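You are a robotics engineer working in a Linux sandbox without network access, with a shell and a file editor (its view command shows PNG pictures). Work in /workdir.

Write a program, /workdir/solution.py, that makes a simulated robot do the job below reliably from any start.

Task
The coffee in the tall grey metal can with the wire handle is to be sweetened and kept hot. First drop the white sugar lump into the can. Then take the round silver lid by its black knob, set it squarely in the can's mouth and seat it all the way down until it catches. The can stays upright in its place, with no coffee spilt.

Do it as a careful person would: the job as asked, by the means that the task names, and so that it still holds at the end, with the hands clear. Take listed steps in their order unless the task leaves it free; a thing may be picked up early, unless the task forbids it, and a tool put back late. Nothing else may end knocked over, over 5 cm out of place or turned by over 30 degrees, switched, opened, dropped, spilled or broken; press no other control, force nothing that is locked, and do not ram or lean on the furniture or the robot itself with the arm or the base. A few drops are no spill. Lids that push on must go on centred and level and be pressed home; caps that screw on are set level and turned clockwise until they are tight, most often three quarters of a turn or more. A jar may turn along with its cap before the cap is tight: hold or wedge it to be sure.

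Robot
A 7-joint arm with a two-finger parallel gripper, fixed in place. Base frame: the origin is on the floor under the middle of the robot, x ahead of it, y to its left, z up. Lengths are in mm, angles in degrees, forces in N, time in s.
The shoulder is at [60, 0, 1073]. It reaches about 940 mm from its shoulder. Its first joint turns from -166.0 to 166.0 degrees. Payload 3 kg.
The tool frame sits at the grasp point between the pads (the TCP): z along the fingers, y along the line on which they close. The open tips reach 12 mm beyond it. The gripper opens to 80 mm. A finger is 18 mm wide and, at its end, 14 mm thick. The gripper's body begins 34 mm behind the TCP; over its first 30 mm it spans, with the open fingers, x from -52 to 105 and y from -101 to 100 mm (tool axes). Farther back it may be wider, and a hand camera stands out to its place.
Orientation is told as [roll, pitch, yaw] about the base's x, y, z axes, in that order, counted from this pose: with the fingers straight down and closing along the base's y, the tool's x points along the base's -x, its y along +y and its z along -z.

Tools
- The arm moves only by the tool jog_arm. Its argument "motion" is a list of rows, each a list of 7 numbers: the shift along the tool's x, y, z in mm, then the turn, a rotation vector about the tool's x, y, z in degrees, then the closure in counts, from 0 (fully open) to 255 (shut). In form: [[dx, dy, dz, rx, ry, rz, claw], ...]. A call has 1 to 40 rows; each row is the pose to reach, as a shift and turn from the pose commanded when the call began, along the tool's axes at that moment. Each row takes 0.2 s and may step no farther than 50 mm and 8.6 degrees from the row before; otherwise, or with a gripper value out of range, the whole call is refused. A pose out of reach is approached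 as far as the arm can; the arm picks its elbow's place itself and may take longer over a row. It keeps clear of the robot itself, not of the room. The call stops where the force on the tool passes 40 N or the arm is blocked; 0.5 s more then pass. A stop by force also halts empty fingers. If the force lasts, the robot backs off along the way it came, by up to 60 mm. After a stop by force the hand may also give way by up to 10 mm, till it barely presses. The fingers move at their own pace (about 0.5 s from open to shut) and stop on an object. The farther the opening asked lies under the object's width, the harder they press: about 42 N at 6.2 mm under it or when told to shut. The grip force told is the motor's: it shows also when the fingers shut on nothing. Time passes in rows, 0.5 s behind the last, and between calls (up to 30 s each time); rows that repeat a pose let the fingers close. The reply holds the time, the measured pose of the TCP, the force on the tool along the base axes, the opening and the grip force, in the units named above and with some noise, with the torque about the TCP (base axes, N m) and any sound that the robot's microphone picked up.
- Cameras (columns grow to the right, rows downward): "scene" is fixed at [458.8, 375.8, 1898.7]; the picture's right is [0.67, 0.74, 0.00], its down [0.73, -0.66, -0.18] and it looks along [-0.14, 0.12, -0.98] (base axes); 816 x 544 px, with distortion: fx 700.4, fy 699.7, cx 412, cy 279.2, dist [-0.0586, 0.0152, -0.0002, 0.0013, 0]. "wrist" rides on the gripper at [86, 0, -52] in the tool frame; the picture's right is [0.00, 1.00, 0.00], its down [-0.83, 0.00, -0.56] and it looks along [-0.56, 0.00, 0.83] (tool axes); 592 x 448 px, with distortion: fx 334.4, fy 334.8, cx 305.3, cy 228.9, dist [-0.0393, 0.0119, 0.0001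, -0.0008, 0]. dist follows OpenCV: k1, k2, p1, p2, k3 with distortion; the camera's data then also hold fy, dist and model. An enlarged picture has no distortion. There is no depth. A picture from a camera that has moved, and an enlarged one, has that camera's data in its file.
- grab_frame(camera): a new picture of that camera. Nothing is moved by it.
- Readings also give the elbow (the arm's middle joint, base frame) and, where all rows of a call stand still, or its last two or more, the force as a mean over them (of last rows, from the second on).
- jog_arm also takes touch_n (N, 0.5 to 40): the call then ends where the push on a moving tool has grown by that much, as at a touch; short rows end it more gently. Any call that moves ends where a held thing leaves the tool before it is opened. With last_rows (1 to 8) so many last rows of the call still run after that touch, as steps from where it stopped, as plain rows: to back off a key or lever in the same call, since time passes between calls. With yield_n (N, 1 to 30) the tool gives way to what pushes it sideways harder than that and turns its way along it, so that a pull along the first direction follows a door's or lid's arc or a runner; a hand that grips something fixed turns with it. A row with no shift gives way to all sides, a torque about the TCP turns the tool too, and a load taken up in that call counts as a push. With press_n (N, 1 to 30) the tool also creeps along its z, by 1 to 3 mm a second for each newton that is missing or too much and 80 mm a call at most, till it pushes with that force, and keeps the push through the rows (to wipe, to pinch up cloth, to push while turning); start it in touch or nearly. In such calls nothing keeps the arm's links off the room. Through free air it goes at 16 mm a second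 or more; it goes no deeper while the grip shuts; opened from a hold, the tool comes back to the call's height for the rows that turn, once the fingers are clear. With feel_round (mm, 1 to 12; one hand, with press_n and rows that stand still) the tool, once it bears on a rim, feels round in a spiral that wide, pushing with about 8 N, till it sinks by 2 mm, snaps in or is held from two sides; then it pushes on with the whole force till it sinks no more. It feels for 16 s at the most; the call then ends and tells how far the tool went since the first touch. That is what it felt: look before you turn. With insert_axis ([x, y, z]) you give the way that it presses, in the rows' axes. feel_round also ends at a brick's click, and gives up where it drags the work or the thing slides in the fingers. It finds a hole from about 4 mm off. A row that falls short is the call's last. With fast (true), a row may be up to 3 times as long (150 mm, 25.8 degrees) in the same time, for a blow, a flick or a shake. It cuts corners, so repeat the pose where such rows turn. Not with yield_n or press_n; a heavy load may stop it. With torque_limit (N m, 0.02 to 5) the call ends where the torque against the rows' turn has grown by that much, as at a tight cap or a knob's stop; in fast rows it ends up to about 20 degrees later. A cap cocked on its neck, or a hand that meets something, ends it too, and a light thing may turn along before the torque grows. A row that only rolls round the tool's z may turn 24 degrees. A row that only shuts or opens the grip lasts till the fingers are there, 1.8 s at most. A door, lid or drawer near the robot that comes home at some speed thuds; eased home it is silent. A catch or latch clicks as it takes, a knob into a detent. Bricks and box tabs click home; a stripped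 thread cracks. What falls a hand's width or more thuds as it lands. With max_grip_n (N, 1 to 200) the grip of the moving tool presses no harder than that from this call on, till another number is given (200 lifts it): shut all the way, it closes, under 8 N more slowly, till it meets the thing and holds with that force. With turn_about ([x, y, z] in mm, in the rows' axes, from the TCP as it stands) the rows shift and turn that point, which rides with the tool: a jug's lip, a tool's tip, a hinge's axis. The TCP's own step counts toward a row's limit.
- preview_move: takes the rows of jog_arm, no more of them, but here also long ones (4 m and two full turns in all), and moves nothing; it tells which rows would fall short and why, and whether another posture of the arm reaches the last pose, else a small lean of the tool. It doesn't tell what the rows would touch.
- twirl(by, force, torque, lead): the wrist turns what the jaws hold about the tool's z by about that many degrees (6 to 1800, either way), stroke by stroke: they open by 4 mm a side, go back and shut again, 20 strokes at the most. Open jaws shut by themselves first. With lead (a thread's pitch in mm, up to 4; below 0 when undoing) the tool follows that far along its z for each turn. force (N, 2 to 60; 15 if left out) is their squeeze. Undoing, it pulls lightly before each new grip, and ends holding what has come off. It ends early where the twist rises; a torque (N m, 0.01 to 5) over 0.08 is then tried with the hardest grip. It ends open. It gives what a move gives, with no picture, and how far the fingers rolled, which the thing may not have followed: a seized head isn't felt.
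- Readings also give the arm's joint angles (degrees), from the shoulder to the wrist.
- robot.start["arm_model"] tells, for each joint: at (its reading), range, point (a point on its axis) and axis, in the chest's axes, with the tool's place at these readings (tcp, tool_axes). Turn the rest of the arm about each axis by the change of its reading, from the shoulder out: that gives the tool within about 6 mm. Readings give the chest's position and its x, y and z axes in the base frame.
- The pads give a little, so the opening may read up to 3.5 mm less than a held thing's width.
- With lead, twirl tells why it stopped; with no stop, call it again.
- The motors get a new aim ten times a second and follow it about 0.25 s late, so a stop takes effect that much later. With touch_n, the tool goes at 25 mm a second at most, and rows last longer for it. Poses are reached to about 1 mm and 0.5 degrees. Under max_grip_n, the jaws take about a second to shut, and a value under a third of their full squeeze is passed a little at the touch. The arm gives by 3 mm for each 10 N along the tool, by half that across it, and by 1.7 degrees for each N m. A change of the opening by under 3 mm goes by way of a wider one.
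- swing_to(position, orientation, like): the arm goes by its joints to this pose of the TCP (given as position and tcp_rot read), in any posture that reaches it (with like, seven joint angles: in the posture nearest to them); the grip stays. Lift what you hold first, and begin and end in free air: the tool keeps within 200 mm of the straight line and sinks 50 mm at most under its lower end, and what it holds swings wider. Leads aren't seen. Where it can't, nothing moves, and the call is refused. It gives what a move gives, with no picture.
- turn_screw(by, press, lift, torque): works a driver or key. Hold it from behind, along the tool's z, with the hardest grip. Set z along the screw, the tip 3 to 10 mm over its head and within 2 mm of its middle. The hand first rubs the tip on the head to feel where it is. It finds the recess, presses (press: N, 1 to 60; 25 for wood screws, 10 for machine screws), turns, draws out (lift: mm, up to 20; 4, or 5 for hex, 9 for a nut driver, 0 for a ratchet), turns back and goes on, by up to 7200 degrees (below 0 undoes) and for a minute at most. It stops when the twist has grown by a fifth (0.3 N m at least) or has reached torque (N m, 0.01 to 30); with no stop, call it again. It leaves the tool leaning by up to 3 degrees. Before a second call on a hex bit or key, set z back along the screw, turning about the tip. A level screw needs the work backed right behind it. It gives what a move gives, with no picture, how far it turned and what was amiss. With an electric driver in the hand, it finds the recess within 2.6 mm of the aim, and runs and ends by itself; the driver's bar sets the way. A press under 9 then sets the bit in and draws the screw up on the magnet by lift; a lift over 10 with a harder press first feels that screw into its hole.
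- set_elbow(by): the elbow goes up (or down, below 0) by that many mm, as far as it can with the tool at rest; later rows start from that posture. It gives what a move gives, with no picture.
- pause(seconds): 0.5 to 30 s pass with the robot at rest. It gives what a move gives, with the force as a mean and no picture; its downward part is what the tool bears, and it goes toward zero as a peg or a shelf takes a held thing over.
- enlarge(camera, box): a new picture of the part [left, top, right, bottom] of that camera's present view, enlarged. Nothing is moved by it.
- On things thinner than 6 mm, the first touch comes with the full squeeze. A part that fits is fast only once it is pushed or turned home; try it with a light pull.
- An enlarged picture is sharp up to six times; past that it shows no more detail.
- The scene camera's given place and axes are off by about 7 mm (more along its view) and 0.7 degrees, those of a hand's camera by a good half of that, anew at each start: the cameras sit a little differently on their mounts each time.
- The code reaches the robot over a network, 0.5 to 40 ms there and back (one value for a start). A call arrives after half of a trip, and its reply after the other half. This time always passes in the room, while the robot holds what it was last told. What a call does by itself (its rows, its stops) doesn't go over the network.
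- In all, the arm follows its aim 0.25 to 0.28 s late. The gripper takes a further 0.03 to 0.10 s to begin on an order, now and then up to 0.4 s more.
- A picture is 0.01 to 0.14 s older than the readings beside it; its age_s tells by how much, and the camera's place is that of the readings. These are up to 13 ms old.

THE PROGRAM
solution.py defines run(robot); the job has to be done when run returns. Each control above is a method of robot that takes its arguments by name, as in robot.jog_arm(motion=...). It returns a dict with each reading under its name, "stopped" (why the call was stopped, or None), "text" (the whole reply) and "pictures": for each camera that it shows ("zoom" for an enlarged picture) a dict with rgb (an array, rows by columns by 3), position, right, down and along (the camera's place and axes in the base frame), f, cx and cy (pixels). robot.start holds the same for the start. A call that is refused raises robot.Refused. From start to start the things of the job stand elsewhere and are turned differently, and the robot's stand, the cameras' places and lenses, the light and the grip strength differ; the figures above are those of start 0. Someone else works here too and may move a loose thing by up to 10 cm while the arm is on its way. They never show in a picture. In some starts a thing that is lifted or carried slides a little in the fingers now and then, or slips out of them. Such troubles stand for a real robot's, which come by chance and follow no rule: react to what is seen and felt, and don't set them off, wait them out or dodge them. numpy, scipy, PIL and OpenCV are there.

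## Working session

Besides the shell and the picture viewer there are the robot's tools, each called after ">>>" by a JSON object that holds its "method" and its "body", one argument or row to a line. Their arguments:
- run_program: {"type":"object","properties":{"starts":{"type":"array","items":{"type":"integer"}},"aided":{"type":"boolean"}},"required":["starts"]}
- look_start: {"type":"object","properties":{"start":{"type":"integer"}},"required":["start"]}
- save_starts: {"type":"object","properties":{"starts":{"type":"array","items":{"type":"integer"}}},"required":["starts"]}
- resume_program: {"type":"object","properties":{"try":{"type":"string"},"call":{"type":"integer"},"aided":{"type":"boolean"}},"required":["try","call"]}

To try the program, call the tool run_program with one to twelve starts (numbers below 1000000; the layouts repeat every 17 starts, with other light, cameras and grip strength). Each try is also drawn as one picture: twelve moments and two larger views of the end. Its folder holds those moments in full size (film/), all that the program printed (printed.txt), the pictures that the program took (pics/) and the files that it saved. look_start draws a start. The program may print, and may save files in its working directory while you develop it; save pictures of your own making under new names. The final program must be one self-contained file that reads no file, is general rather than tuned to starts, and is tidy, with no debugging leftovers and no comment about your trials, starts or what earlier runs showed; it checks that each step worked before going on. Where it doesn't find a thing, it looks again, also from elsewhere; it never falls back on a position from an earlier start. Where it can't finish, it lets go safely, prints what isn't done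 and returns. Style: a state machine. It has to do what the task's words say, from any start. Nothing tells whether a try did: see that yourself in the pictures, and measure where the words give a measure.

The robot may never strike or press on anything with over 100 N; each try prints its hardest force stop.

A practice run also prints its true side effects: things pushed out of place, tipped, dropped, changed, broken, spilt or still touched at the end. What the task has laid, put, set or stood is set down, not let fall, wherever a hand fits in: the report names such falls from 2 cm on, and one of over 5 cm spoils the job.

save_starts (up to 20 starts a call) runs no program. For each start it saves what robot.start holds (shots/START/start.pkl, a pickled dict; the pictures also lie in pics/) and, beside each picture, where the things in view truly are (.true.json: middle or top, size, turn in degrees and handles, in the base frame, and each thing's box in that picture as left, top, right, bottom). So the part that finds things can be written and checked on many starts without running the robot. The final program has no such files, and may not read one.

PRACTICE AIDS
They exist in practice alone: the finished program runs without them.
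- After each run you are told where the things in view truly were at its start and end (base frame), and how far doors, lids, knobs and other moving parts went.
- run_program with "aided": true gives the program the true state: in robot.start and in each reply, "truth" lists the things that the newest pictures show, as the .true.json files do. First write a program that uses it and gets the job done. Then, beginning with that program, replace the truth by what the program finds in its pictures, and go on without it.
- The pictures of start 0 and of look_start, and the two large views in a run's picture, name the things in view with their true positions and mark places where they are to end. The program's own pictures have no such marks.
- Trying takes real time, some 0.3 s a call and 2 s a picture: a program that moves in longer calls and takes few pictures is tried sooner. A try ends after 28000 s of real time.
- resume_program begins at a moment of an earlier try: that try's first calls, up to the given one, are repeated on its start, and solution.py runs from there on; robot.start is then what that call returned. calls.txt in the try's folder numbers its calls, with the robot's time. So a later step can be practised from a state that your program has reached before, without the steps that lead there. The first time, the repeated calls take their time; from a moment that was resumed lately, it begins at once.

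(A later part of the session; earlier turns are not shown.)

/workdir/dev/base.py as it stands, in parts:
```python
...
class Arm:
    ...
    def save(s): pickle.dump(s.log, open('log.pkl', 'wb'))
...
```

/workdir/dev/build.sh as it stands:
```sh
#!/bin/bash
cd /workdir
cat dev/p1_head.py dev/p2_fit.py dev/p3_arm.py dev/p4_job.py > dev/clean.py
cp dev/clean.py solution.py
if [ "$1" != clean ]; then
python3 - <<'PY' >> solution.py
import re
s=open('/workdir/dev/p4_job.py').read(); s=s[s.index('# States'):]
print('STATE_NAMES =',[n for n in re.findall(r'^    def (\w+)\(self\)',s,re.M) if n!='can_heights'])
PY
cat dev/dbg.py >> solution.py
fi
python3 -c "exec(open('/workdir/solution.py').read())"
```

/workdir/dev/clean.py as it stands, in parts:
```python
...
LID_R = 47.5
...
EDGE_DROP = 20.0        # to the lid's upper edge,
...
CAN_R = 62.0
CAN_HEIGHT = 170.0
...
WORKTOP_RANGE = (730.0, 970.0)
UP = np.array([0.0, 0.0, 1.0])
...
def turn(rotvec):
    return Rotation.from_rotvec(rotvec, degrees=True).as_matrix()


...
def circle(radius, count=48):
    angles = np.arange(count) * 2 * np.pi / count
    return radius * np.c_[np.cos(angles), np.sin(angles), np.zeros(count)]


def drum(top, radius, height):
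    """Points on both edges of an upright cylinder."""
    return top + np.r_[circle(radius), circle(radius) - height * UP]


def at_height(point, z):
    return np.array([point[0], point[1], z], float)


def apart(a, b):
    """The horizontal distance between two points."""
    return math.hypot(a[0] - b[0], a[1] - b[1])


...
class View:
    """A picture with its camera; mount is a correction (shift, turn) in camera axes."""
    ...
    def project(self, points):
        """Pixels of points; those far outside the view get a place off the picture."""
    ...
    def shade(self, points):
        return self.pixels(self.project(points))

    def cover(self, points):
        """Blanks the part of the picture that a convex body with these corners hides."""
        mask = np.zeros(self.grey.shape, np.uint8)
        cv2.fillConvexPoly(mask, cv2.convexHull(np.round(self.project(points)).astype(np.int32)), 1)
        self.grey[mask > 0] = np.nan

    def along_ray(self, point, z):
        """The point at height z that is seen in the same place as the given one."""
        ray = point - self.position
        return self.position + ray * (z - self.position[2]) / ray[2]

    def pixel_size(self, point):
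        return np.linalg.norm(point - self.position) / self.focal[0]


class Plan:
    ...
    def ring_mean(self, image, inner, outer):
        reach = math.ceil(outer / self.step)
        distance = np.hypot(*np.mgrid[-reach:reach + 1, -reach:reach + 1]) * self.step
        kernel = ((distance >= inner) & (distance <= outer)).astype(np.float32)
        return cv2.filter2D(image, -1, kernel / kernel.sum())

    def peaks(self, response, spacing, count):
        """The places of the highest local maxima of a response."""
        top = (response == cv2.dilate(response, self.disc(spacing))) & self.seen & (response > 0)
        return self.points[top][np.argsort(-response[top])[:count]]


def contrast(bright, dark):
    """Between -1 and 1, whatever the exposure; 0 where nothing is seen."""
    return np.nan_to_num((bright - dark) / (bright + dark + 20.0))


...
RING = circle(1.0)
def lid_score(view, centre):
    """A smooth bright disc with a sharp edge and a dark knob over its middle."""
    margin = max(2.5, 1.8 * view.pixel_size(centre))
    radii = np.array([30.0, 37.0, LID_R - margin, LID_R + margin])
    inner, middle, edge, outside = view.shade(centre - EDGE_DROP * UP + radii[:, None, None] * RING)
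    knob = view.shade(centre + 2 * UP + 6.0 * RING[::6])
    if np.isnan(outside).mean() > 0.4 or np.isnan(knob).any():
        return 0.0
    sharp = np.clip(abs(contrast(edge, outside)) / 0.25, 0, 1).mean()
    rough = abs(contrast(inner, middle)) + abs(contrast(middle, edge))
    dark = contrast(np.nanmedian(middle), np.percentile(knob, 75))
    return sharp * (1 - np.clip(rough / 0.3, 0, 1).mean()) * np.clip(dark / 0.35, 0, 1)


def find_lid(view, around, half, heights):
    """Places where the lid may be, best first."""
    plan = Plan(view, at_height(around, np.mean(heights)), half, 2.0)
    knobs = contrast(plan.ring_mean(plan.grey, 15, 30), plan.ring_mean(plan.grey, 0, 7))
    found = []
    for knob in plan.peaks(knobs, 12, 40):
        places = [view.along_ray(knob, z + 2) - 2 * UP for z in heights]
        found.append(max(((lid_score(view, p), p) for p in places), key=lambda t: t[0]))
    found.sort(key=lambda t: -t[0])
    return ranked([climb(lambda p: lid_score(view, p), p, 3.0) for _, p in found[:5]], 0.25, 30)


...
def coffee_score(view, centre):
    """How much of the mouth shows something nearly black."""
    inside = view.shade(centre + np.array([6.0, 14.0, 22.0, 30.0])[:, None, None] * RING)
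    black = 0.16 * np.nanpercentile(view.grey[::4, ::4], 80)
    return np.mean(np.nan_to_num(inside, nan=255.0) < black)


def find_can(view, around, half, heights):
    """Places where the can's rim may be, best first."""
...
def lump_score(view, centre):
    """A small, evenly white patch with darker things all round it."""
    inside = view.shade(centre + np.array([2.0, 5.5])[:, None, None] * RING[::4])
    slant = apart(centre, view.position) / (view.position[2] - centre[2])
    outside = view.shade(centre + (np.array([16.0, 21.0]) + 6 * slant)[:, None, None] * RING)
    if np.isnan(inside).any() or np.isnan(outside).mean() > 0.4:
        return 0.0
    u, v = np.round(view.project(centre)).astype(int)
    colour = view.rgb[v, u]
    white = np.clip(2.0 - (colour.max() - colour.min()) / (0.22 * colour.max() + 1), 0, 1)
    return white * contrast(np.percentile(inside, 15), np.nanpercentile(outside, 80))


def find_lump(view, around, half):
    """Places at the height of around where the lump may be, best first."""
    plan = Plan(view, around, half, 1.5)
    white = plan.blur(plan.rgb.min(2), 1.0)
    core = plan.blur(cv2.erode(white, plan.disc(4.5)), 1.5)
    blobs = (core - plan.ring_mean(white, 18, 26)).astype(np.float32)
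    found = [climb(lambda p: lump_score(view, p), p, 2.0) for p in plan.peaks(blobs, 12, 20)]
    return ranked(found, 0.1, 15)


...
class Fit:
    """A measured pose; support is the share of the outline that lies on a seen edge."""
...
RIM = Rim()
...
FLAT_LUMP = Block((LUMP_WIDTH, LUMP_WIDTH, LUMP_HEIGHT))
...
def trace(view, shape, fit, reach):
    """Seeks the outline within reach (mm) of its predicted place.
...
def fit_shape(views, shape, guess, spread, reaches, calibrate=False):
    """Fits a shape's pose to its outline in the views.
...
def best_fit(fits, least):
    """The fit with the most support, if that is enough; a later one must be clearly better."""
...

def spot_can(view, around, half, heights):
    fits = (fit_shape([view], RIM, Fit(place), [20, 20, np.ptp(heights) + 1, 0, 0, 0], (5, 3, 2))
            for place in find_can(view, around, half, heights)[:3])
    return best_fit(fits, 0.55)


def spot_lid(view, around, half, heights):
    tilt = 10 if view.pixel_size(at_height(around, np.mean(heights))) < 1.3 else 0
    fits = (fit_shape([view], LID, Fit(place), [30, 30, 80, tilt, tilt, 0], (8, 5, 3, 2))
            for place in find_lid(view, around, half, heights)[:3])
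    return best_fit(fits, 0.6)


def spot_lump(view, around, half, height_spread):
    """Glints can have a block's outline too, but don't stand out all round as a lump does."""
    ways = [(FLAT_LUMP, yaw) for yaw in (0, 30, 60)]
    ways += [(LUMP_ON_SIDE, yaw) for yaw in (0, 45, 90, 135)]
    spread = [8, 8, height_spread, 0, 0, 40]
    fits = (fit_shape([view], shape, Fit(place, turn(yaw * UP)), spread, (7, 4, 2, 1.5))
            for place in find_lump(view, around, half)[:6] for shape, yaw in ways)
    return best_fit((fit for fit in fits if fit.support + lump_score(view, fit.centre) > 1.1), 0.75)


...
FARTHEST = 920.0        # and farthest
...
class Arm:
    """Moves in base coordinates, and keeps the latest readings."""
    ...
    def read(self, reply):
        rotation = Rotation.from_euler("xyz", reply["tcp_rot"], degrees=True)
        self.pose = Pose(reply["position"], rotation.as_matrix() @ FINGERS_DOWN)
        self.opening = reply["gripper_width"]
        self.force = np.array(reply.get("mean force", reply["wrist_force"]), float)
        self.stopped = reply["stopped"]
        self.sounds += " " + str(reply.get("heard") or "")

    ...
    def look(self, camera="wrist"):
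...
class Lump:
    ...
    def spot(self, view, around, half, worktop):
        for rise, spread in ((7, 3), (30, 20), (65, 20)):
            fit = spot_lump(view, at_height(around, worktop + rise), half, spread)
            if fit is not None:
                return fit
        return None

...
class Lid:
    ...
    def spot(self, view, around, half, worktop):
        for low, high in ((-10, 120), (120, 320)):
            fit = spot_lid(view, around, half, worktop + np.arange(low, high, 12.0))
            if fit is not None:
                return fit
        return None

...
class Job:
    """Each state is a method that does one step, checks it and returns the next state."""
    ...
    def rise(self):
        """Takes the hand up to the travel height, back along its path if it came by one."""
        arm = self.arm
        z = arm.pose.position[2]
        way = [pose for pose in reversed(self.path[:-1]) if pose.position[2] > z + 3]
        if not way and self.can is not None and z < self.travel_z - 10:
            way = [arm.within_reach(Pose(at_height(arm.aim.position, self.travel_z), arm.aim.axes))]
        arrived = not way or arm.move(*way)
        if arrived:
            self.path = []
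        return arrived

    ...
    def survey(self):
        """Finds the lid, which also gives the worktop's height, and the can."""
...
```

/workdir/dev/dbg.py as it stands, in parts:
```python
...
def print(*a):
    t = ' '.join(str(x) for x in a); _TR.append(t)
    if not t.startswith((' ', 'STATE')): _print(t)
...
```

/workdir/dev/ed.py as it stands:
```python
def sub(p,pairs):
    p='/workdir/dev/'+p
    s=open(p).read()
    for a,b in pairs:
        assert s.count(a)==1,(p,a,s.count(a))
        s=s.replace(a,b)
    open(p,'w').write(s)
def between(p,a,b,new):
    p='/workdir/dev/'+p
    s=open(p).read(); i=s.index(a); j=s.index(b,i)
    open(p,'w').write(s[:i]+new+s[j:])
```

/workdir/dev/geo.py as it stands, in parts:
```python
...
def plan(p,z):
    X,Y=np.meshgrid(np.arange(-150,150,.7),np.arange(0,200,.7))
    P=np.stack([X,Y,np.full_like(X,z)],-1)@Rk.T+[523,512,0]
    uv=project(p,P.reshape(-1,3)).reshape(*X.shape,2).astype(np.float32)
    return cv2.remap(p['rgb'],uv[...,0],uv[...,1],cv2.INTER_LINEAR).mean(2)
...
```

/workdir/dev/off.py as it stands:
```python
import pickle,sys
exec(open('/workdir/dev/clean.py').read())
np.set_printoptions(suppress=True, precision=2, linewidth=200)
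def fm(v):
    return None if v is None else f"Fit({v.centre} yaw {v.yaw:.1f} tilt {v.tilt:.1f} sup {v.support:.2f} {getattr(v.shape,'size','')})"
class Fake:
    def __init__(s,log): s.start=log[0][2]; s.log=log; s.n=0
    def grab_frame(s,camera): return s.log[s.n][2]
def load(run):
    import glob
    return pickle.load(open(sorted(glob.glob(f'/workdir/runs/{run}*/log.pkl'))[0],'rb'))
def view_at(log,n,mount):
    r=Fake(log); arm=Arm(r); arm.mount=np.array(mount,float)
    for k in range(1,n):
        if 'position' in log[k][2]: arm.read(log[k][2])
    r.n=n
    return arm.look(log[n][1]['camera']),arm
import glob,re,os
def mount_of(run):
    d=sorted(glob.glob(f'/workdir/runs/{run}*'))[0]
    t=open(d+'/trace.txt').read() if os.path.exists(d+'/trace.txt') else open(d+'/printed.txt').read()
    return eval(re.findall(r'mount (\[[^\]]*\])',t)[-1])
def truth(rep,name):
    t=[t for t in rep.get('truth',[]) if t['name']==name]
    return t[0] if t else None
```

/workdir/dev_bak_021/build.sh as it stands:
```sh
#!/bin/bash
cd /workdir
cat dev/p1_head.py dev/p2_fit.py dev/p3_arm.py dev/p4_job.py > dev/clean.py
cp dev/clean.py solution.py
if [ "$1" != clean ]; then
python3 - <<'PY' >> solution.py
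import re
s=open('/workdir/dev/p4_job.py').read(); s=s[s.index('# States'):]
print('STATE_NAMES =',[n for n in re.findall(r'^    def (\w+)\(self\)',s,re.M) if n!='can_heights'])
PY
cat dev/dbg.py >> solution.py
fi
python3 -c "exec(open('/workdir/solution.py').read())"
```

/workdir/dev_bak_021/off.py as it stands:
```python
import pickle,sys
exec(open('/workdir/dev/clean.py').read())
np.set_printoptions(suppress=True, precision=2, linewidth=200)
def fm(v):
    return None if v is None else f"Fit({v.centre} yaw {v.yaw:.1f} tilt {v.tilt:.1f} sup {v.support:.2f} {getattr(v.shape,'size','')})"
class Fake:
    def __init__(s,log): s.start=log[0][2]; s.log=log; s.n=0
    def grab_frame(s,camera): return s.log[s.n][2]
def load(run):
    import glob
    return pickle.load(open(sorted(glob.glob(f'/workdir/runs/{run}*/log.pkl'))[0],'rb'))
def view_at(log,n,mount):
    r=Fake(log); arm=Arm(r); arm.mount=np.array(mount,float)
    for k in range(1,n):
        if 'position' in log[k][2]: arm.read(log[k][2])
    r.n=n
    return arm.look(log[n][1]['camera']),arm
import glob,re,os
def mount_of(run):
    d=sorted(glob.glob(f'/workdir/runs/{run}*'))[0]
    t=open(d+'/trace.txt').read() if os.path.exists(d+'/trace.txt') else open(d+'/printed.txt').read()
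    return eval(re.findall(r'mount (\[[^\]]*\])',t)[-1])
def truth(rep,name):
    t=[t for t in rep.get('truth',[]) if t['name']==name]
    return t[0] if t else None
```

```bash
cd /workdir && python3 - <<'PY'
import sys; sys.path.insert(0,'dev')
from ed import sub
sub('p1_head.py',[
("""    knobs = contrast(plan.ring_mean(plan.grey, 15, 30), plan.ring_mean(plan.grey, 0, 7))
""","""    disc = plan.ring_mean(plan.grey, 15, 30)
    uneven = np.sqrt(np.maximum(plan.ring_mean(plan.grey ** 2, 15, 30) - disc ** 2, 0))
    knobs = contrast(np.maximum(disc - 1.5 * uneven, 0), plan.ring_mean(plan.grey, 0, 9))
"""),
("""    knob = view.shade(centre + 2 * UP + 6.0 * RING[::6])
""","""    knob = view.shade(centre + 2 * UP + np.array([6.0, 8.5])[:, None, None] * RING[::6])
"""),
("""np.percentile(knob, 75))""","""np.percentile(knob, 75, axis=1).min())"""),
("""plan.peaks(blobs, 12, 20)""","""plan.peaks(blobs, 12, 40)"""),
])
sub('p2_fit.py',[
("""def spot_can(view, around, half, heights):
""","""def spot_can(view, around, half, heights):
    \"\"\"A burner has a bright ring too, but no coffee in it.\"\"\"
"""),
("""    return best_fit(fits, 0.55)


def spot_lid""","""    return best_fit((fit for fit in fits if coffee_score(view, fit.centre) > 0.08), 0.55)


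def spot_lid"""),
("""find_lump(view, around, half)[:6]""","""find_lump(view, around, half)[:10]"""),
])
sub('p4_job.py',[
("""        arm = self.arm
        yield first or arm.look("scene")
        bearing = arm.bearing(arm.pose.position if self.can is None else self.can)
""","""        arm = self.arm
        scene = first or arm.look("scene")
        yield scene
        watched = scene.along_ray(scene.position + scene.axes[:, 2], np.mean(WORKTOP_RANGE))
        bearing = arm.bearing(watched if self.can is None else self.can)
"""),
])
PY
cat dev/p1_head.py dev/p2_fit.py dev/p3_arm.py dev/p4_job.py > dev/clean.py
cat > dev/t10.py <<'PY'
exec(open('/workdir/dev/off.py').read())
R={r['s']:r for r in pickle.load(open('/workdir/dev/survey.pkl','rb'))}
d=[]
for s,r in R.items():
    st=pickle.load(open(f'/workdir/shots/{s}/start.pkl','rb')); v=View(st['pictures']['scene']); arm=Arm(type('R',(),{'start':st}))
    w=v.along_ray(v.position+v.axes[:,2],850)
    d.append((arm.bearing(w)-arm.bearing(r['T']['milk can']['centre']),arm.bearing(w),arm.bearing(arm.pose.position),arm.pose.position[2],apart(arm.pose.position,arm.shoulder)))
print('watched-can, watched, hand bearing, hand z, hand r\n',np.percentile(d,[0,10,50,90,100],axis=0))
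# coffee in the wrist views where spot_can was used
cs=[]
for dd in sorted(glob.glob('/workdir/runs/02[1-8]*')+glob.glob('/workdir/runs/017*')):
    if not os.path.exists(dd+'/log.pkl'): continue
    L=open(dd+'/trace.txt').read().split('\n'); log=None
    for a,b in zip(L,L[1:]):
        m=re.match(r"  #(\d+) grab_frame {'camera': 'wrist'}",a); k=re.match(r"    spot_can -> Fit\(\[([^\]]*)\]",b)
        if m and k:
            log=log or pickle.load(open(dd+'/log.pkl','rb')); n=int(m[1])
            v=View(log[n][2]['pictures']['wrist']); cs.append((round(float(coffee_score(v,np.array(k[1].split(),float))),2),dd[-14:],n))
print(len(cs),sorted(cs)[:25])
PY
python3 dev/t10.py
```

```text
watched-can, watched, hand bearing, hand z, hand r
 [[ -11.95    1.    -37.63 1269.3   318.63]
 [  -0.11   42.63   16.13 1294.98  355.17]
 [  11.23   58.01   60.63 1335.7   428.06]
 [  21.69   71.67   95.55 1388.78  493.68]
 [  32.96   80.61  108.25 1399.6   575.66]]
83 [(0.0, '/024_start1000', 2), (0.0, '/024_start1001', 2), (0.0, '/024_start1002', 2), (0.0, '/024_start1003', 2), (0.0, '/024_start1006', 2), (0.0, '/024_start1007', 2), (0.0, '/024_start1008', 2), (0.0, '/024_start1010', 2), (0.0, '/024_start1011', 2), (0.0, 'ns/017_start20', 2), (0.0, 'ns/017_start21', 2), (0.0, 'ns/017_start22', 2), (0.0, 'ns/017_start23', 2), (0.0, 'ns/017_start24', 2), (0.0, 'ns/017_start26', 2), (0.0, 'ns/017_start27', 2), (0.0, 'ns/017_start28', 2), (0.0, 'ns/017_start30', 2), (0.0, 'ns/017_start31', 2), (0.0, 'ns/021_start12', 2), (0.0, 'ns/022_start10', 2), (0.0, 'ns/022_start12', 2), (0.0, 'ns/022_start13', 2), (0.0, 'ns/023_start13', 2), (0.0, 'ns/023_start15', 2)]
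```

```bash
cd /workdir && python3 - <<'PY'
s=open('dev/t10.py').read()
i=s.index("R={r"); j=s.index("# coffee")
s=s[:i]+s[j:]
s=s.replace("cs.append((round(float(coffee_score(v,np.array(k[1].split(),float))),2),dd[-14:],n))","c=np.array(k[1].split(),float); cs.append((round(float(apart(c,v.position)/(v.position[2]-c[2])),2),round(float(coffee_score(v,c)),2)))")
s=s.replace("print(len(cs),sorted(cs)[:25])","print(sorted(cs)[:40])")
s+='''
R={r['s']:r for r in pickle.load(open('/workdir/dev/survey.pkl','rb'))}
sl=[]
for s,r in R.items():
    v=View(pickle.load(open(f'/workdir/shots/{s}/start.pkl','rb'))['pictures']['scene']); c=r['can'][0]
    sl.append((apart(c,v.position)/(v.position[2]-c[2]),coffee_score(v,c)))
print(np.array(sorted(sl))[[0,1,78,-4,-3,-2,-1]])
'''
open('dev/t11.py','w').write(s)
PY
python3 dev/t11.py
```

```text
[(0.3, 0.7), (0.31, 0.76), (0.33, 0.76), (0.37, 0.5), (0.37, 0.57), (0.39, 0.4), (0.39, 0.6), (0.39, 0.62), (0.4, 0.45), (0.42, 0.53), (0.42, 0.62), (0.44, 0.61), (0.47, 0.28), (0.48, 0.21), (0.52, 0.17), (0.53, 0.18), (0.53, 0.18), (0.54, 0.09), (0.56, 0.08), (0.57, 0.05), (0.62, 0.0), (0.68, 0.01), (0.68, 0.06), (0.69, 0.08), (0.71, 0.01), (0.71, 0.01), (0.72, 0.01), (0.72, 0.02), (0.74, 0.0), (0.74, 0.0), (0.74, 0.0), (0.74, 0.0), (0.74, 0.01), (0.74, 0.01), (0.75, 0.0), (0.77, 0.0), (0.77, 0.0), (0.77, 0.01), (0.77, 0.01), (0.77, 0.03)]
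[[0.04 1.  ]
 [0.05 1.  ]
 [0.25 0.94]
 [0.45 0.53]
 [0.46 0.53]
 [0.46 0.54]
 [0.49 0.48]]
```

```bash
cd /workdir && python3 - <<'PY'
import sys; sys.path.insert(0,'dev')
from ed import sub, between
between('p2_fit.py',"def spot_can(","def spot_lid(",'''def spot_can(view, around, half, heights):
    """A burner has a bright ring too, but seen steeply only the can shows coffee."""
    found = []
    for place in find_can(view, around, half, heights)[:3]:
        fit = fit_shape([view], RIM, Fit(place), [20, 20, np.ptp(heights) + 1, 0, 0, 0], (5, 3, 2))
        coffee = coffee_score(view, fit.centre)
        if fit.support >= 0.55 and (coffee > 0.08 or view.slant(fit.centre) > 0.5):
            found.append((fit.support + coffee, fit))
    return max(found, key=lambda t: t[0])[1] if found else None


''')
sub('p1_head.py',[
("""    def pixel_size(self, point):""","""    def slant(self, point):
        \"\"\"How far the line of sight to a point runs sideways for each mm that it falls.\"\"\"
        return apart(point, self.position) / (self.position[2] - point[2])

    def pixel_size(self, point):"""),
("""    slant = apart(centre, view.position) / (view.position[2] - centre[2])
    outside = view.shade(centre + (np.array([16.0, 21.0]) + 6 * slant)[:, None, None] * RING)
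""","""    radii = np.array([16.0, 21.0]) + 6 * view.slant(centre)
    outside = view.shade(centre + radii[:, None, None] * RING)
"""),
])
PY
cat dev/p1_head.py dev/p2_fit.py dev/p3_arm.py dev/p4_job.py > dev/clean.py; awk 'length>100' dev/clean.py
time OMP_NUM_THREADS=1 OPENBLAS_NUM_THREADS=1 python3 dev/t6.py
```

```text
3071 [('lump', None)]
lid 157 support [1. 1. 1. 1. 1. 1. 1. 1.] score [0.84 0.84 0.86 0.86 0.87 0.87 0.88 0.88]
can 157 support [0.69 0.71 0.74 0.76 0.77 0.79 0.79 0.8 ] score [0.65 0.66 0.66 0.67 0.71 0.72 0.73 0.75]
lump 156 support [0.88 0.88 0.89 0.89 0.91 0.92 0.92 0.94] score [0.21 0.27 0.32 0.33 0.33 0.34 0.35 0.36]
lid z [842.53 856.98 874.84 892.01 900.42]
real	5m8.891s
user	9m7.218s
sys	0m26.631s
```

```bash
cd /workdir && cat > dev/t12.py <<'PY'
exec(open('/workdir/dev/off.py').read())
R={r['s']:r for r in pickle.load(open('/workdir/dev/survey.pkl','rb'))}
r=R[3071]; st=pickle.load(open('/workdir/shots/3071/start.pkl','rb')); v=View(st['pictures']['scene'])
sh=np.array([60,0,1073.]); true=np.array([347,480,857.]); w=r['lid'][0][2]-26
v.cover(drum(r['can'][0], CAN_R, CAN_HEIGHT)); v.cover(drum(r['lid'][0] - EDGE_DROP * UP, LID_R + 1, 3))
c=find_lump(v,at_height(sh,w+7),FARTHEST); print([(p,round(float(lump_score(v,p)),2)) for p in c])
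for q in c:
    if apart(q,true)<25:
        for y in (0,30,60):
            f=fit_shape([v],FLAT_LUMP,Fit(q,turn(y*UP)),[8,8,3,0,0,40],(7,4,2,1.5)); print(fm(f),lump_score(v,f.centre))
print(fm(spot_lump(v,at_height(sh,w+7),FARTHEST,3)))
print(v.shade(true),v.rgb[409,438], v.project(drum(r['can'][0], CAN_R, CAN_HEIGHT)).max(0))
PY
python3 dev/t12.py
```

```text
[(array([653.  , 660.5 , 847.43]), 0.49), (array([628.  , 444.5 , 847.43]), 0.47), (array([175.  ,  56.  , 847.43]), 0.39), (array([914.  , 288.  , 847.43]), 0.33), (array([726.5 , 142.5 , 847.43]), 0.31), (array([958.  , 253.5 , 847.43]), 0.31), (array([840.  , 105.5 , 847.43]), 0.25), (array([610.5 , 292.5 , 847.43]), 0.23), (array([903.5 , 436.  , 847.43]), 0.22), (array([743.5 , 567.  , 847.43]), 0.18), (array([347.5 , 482.5 , 847.43]), 0.18), (array([172.  ,  11.  , 847.43]), 0.17), (array([681.  , 222.  , 847.43]), 0.15), (array([664.5 , 485.  , 847.43]), 0.13), (array([710.  , 450.  , 847.43]), 0.12), (array([416.  , 455.  , 847.43]), 0.11), (array([643.5 , 267.5 , 847.43]), 0.1), (array([ 20.5 , 175.5 , 847.43]), 0.1)]
Fit([348.4  482.95 846.97] yaw 35.8 tilt 0.0 sup 0.94 [18. 18. 14.]) 0.17675456
Fit([348.4  482.89 846.99] yaw 36.3 tilt 0.0 sup 0.94 [18. 18. 14.]) 0.17709471
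Fit([348.38 482.93 846.98] yaw 24.2 tilt 0.0 sup 1.00 [18. 18. 14.]) 0.17690127
NoneTraceback (most recent call last):
  File "/workdir/dev/t12.py", line 12, in <module>
    print(v.shade(true),v.rgb[409,438], v.project(drum(r['can'][0], CAN_R, CAN_HEIGHT)).max(0))
          ~~~~~~~^^^^^^
  File "<string>", line 115, in shade
  File "<string>", line 112, in pixels
    raise RuntimeError('input and output rank must be > 0')
RuntimeError: input and output rank must be > 0
```

```bash
cd /workdir && python3 - <<'PY'
import sys; sys.path.insert(0,'dev')
from ed import sub
sub('p2_fit.py',[("find_lump(view, around, half)[:10]","find_lump(view, around, half)")])
PY
cat dev/p1_head.py dev/p2_fit.py dev/p3_arm.py dev/p4_job.py > dev/clean.py
cat > dev/t13.py <<'PY'
exec(open('/workdir/dev/off.py').read())
import time
exec(open(sys.argv[1]).read())
from multiprocessing import Pool
R={r['s']:r for r in pickle.load(open('/workdir/dev/survey.pkl','rb'))}
def one(s):
    r=R[s]; st=pickle.load(open(f'/workdir/shots/{s}/start.pkl','rb')); v=View(st['pictures']['scene'])
    j=Job(type('R',(),{'start':st})); j.can=r['can'][0]; j.worktop=r['lid'][0][2]-26; j.places[j.lid]=r['lid'][0]
    t=time.time(); l=j.spot(v,j.arm.shoulder,FARTHEST); t1=time.time()-t
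    ok=l is not None and apart(l.centre,r['T']['sugar lump']['centre'])<50
    if ok: v.cover(drum(l.centre+12*UP,15,24))
    t=time.time(); f=j.spot(v,j.arm.shoulder,FARTHEST) if ok else None
    return s,ok,t1,time.time()-t,None if f is None else (f.centre,f.support,lump_score(v,f.centre))
if __name__=='__main__':
    cv2.setNumThreads(1)
    S=[3071]+sorted(R)[int(sys.argv[2])::int(sys.argv[3])]
    with Pool(2) as p: O=p.map(one,S,1)
    print(len(O),'missed',[o[0] for o in O if not o[1]],'time',np.percentile([o[2:4] for o in O],[50,100],axis=0).T)
    for o in O:
        if o[4]: print('false',o[0],o[4])
PY
export OMP_NUM_THREADS=1 OPENBLAS_NUM_THREADS=1; time python3 dev/t13.py dev/clean.py 0 5; time python3 dev/t13.py dev/final_026.py 0 5
```

```text
33 missed [] time [[ 0.87  4.56]
 [12.77 18.6 ]]
33 missed [3071] time [[0.69 7.36]
 [7.21 8.81]]
real	3m50.796s
user	6m44.255s
sys	0m13.542s

real	2m12.131s
user	3m52.333s
sys	0m11.452s
```

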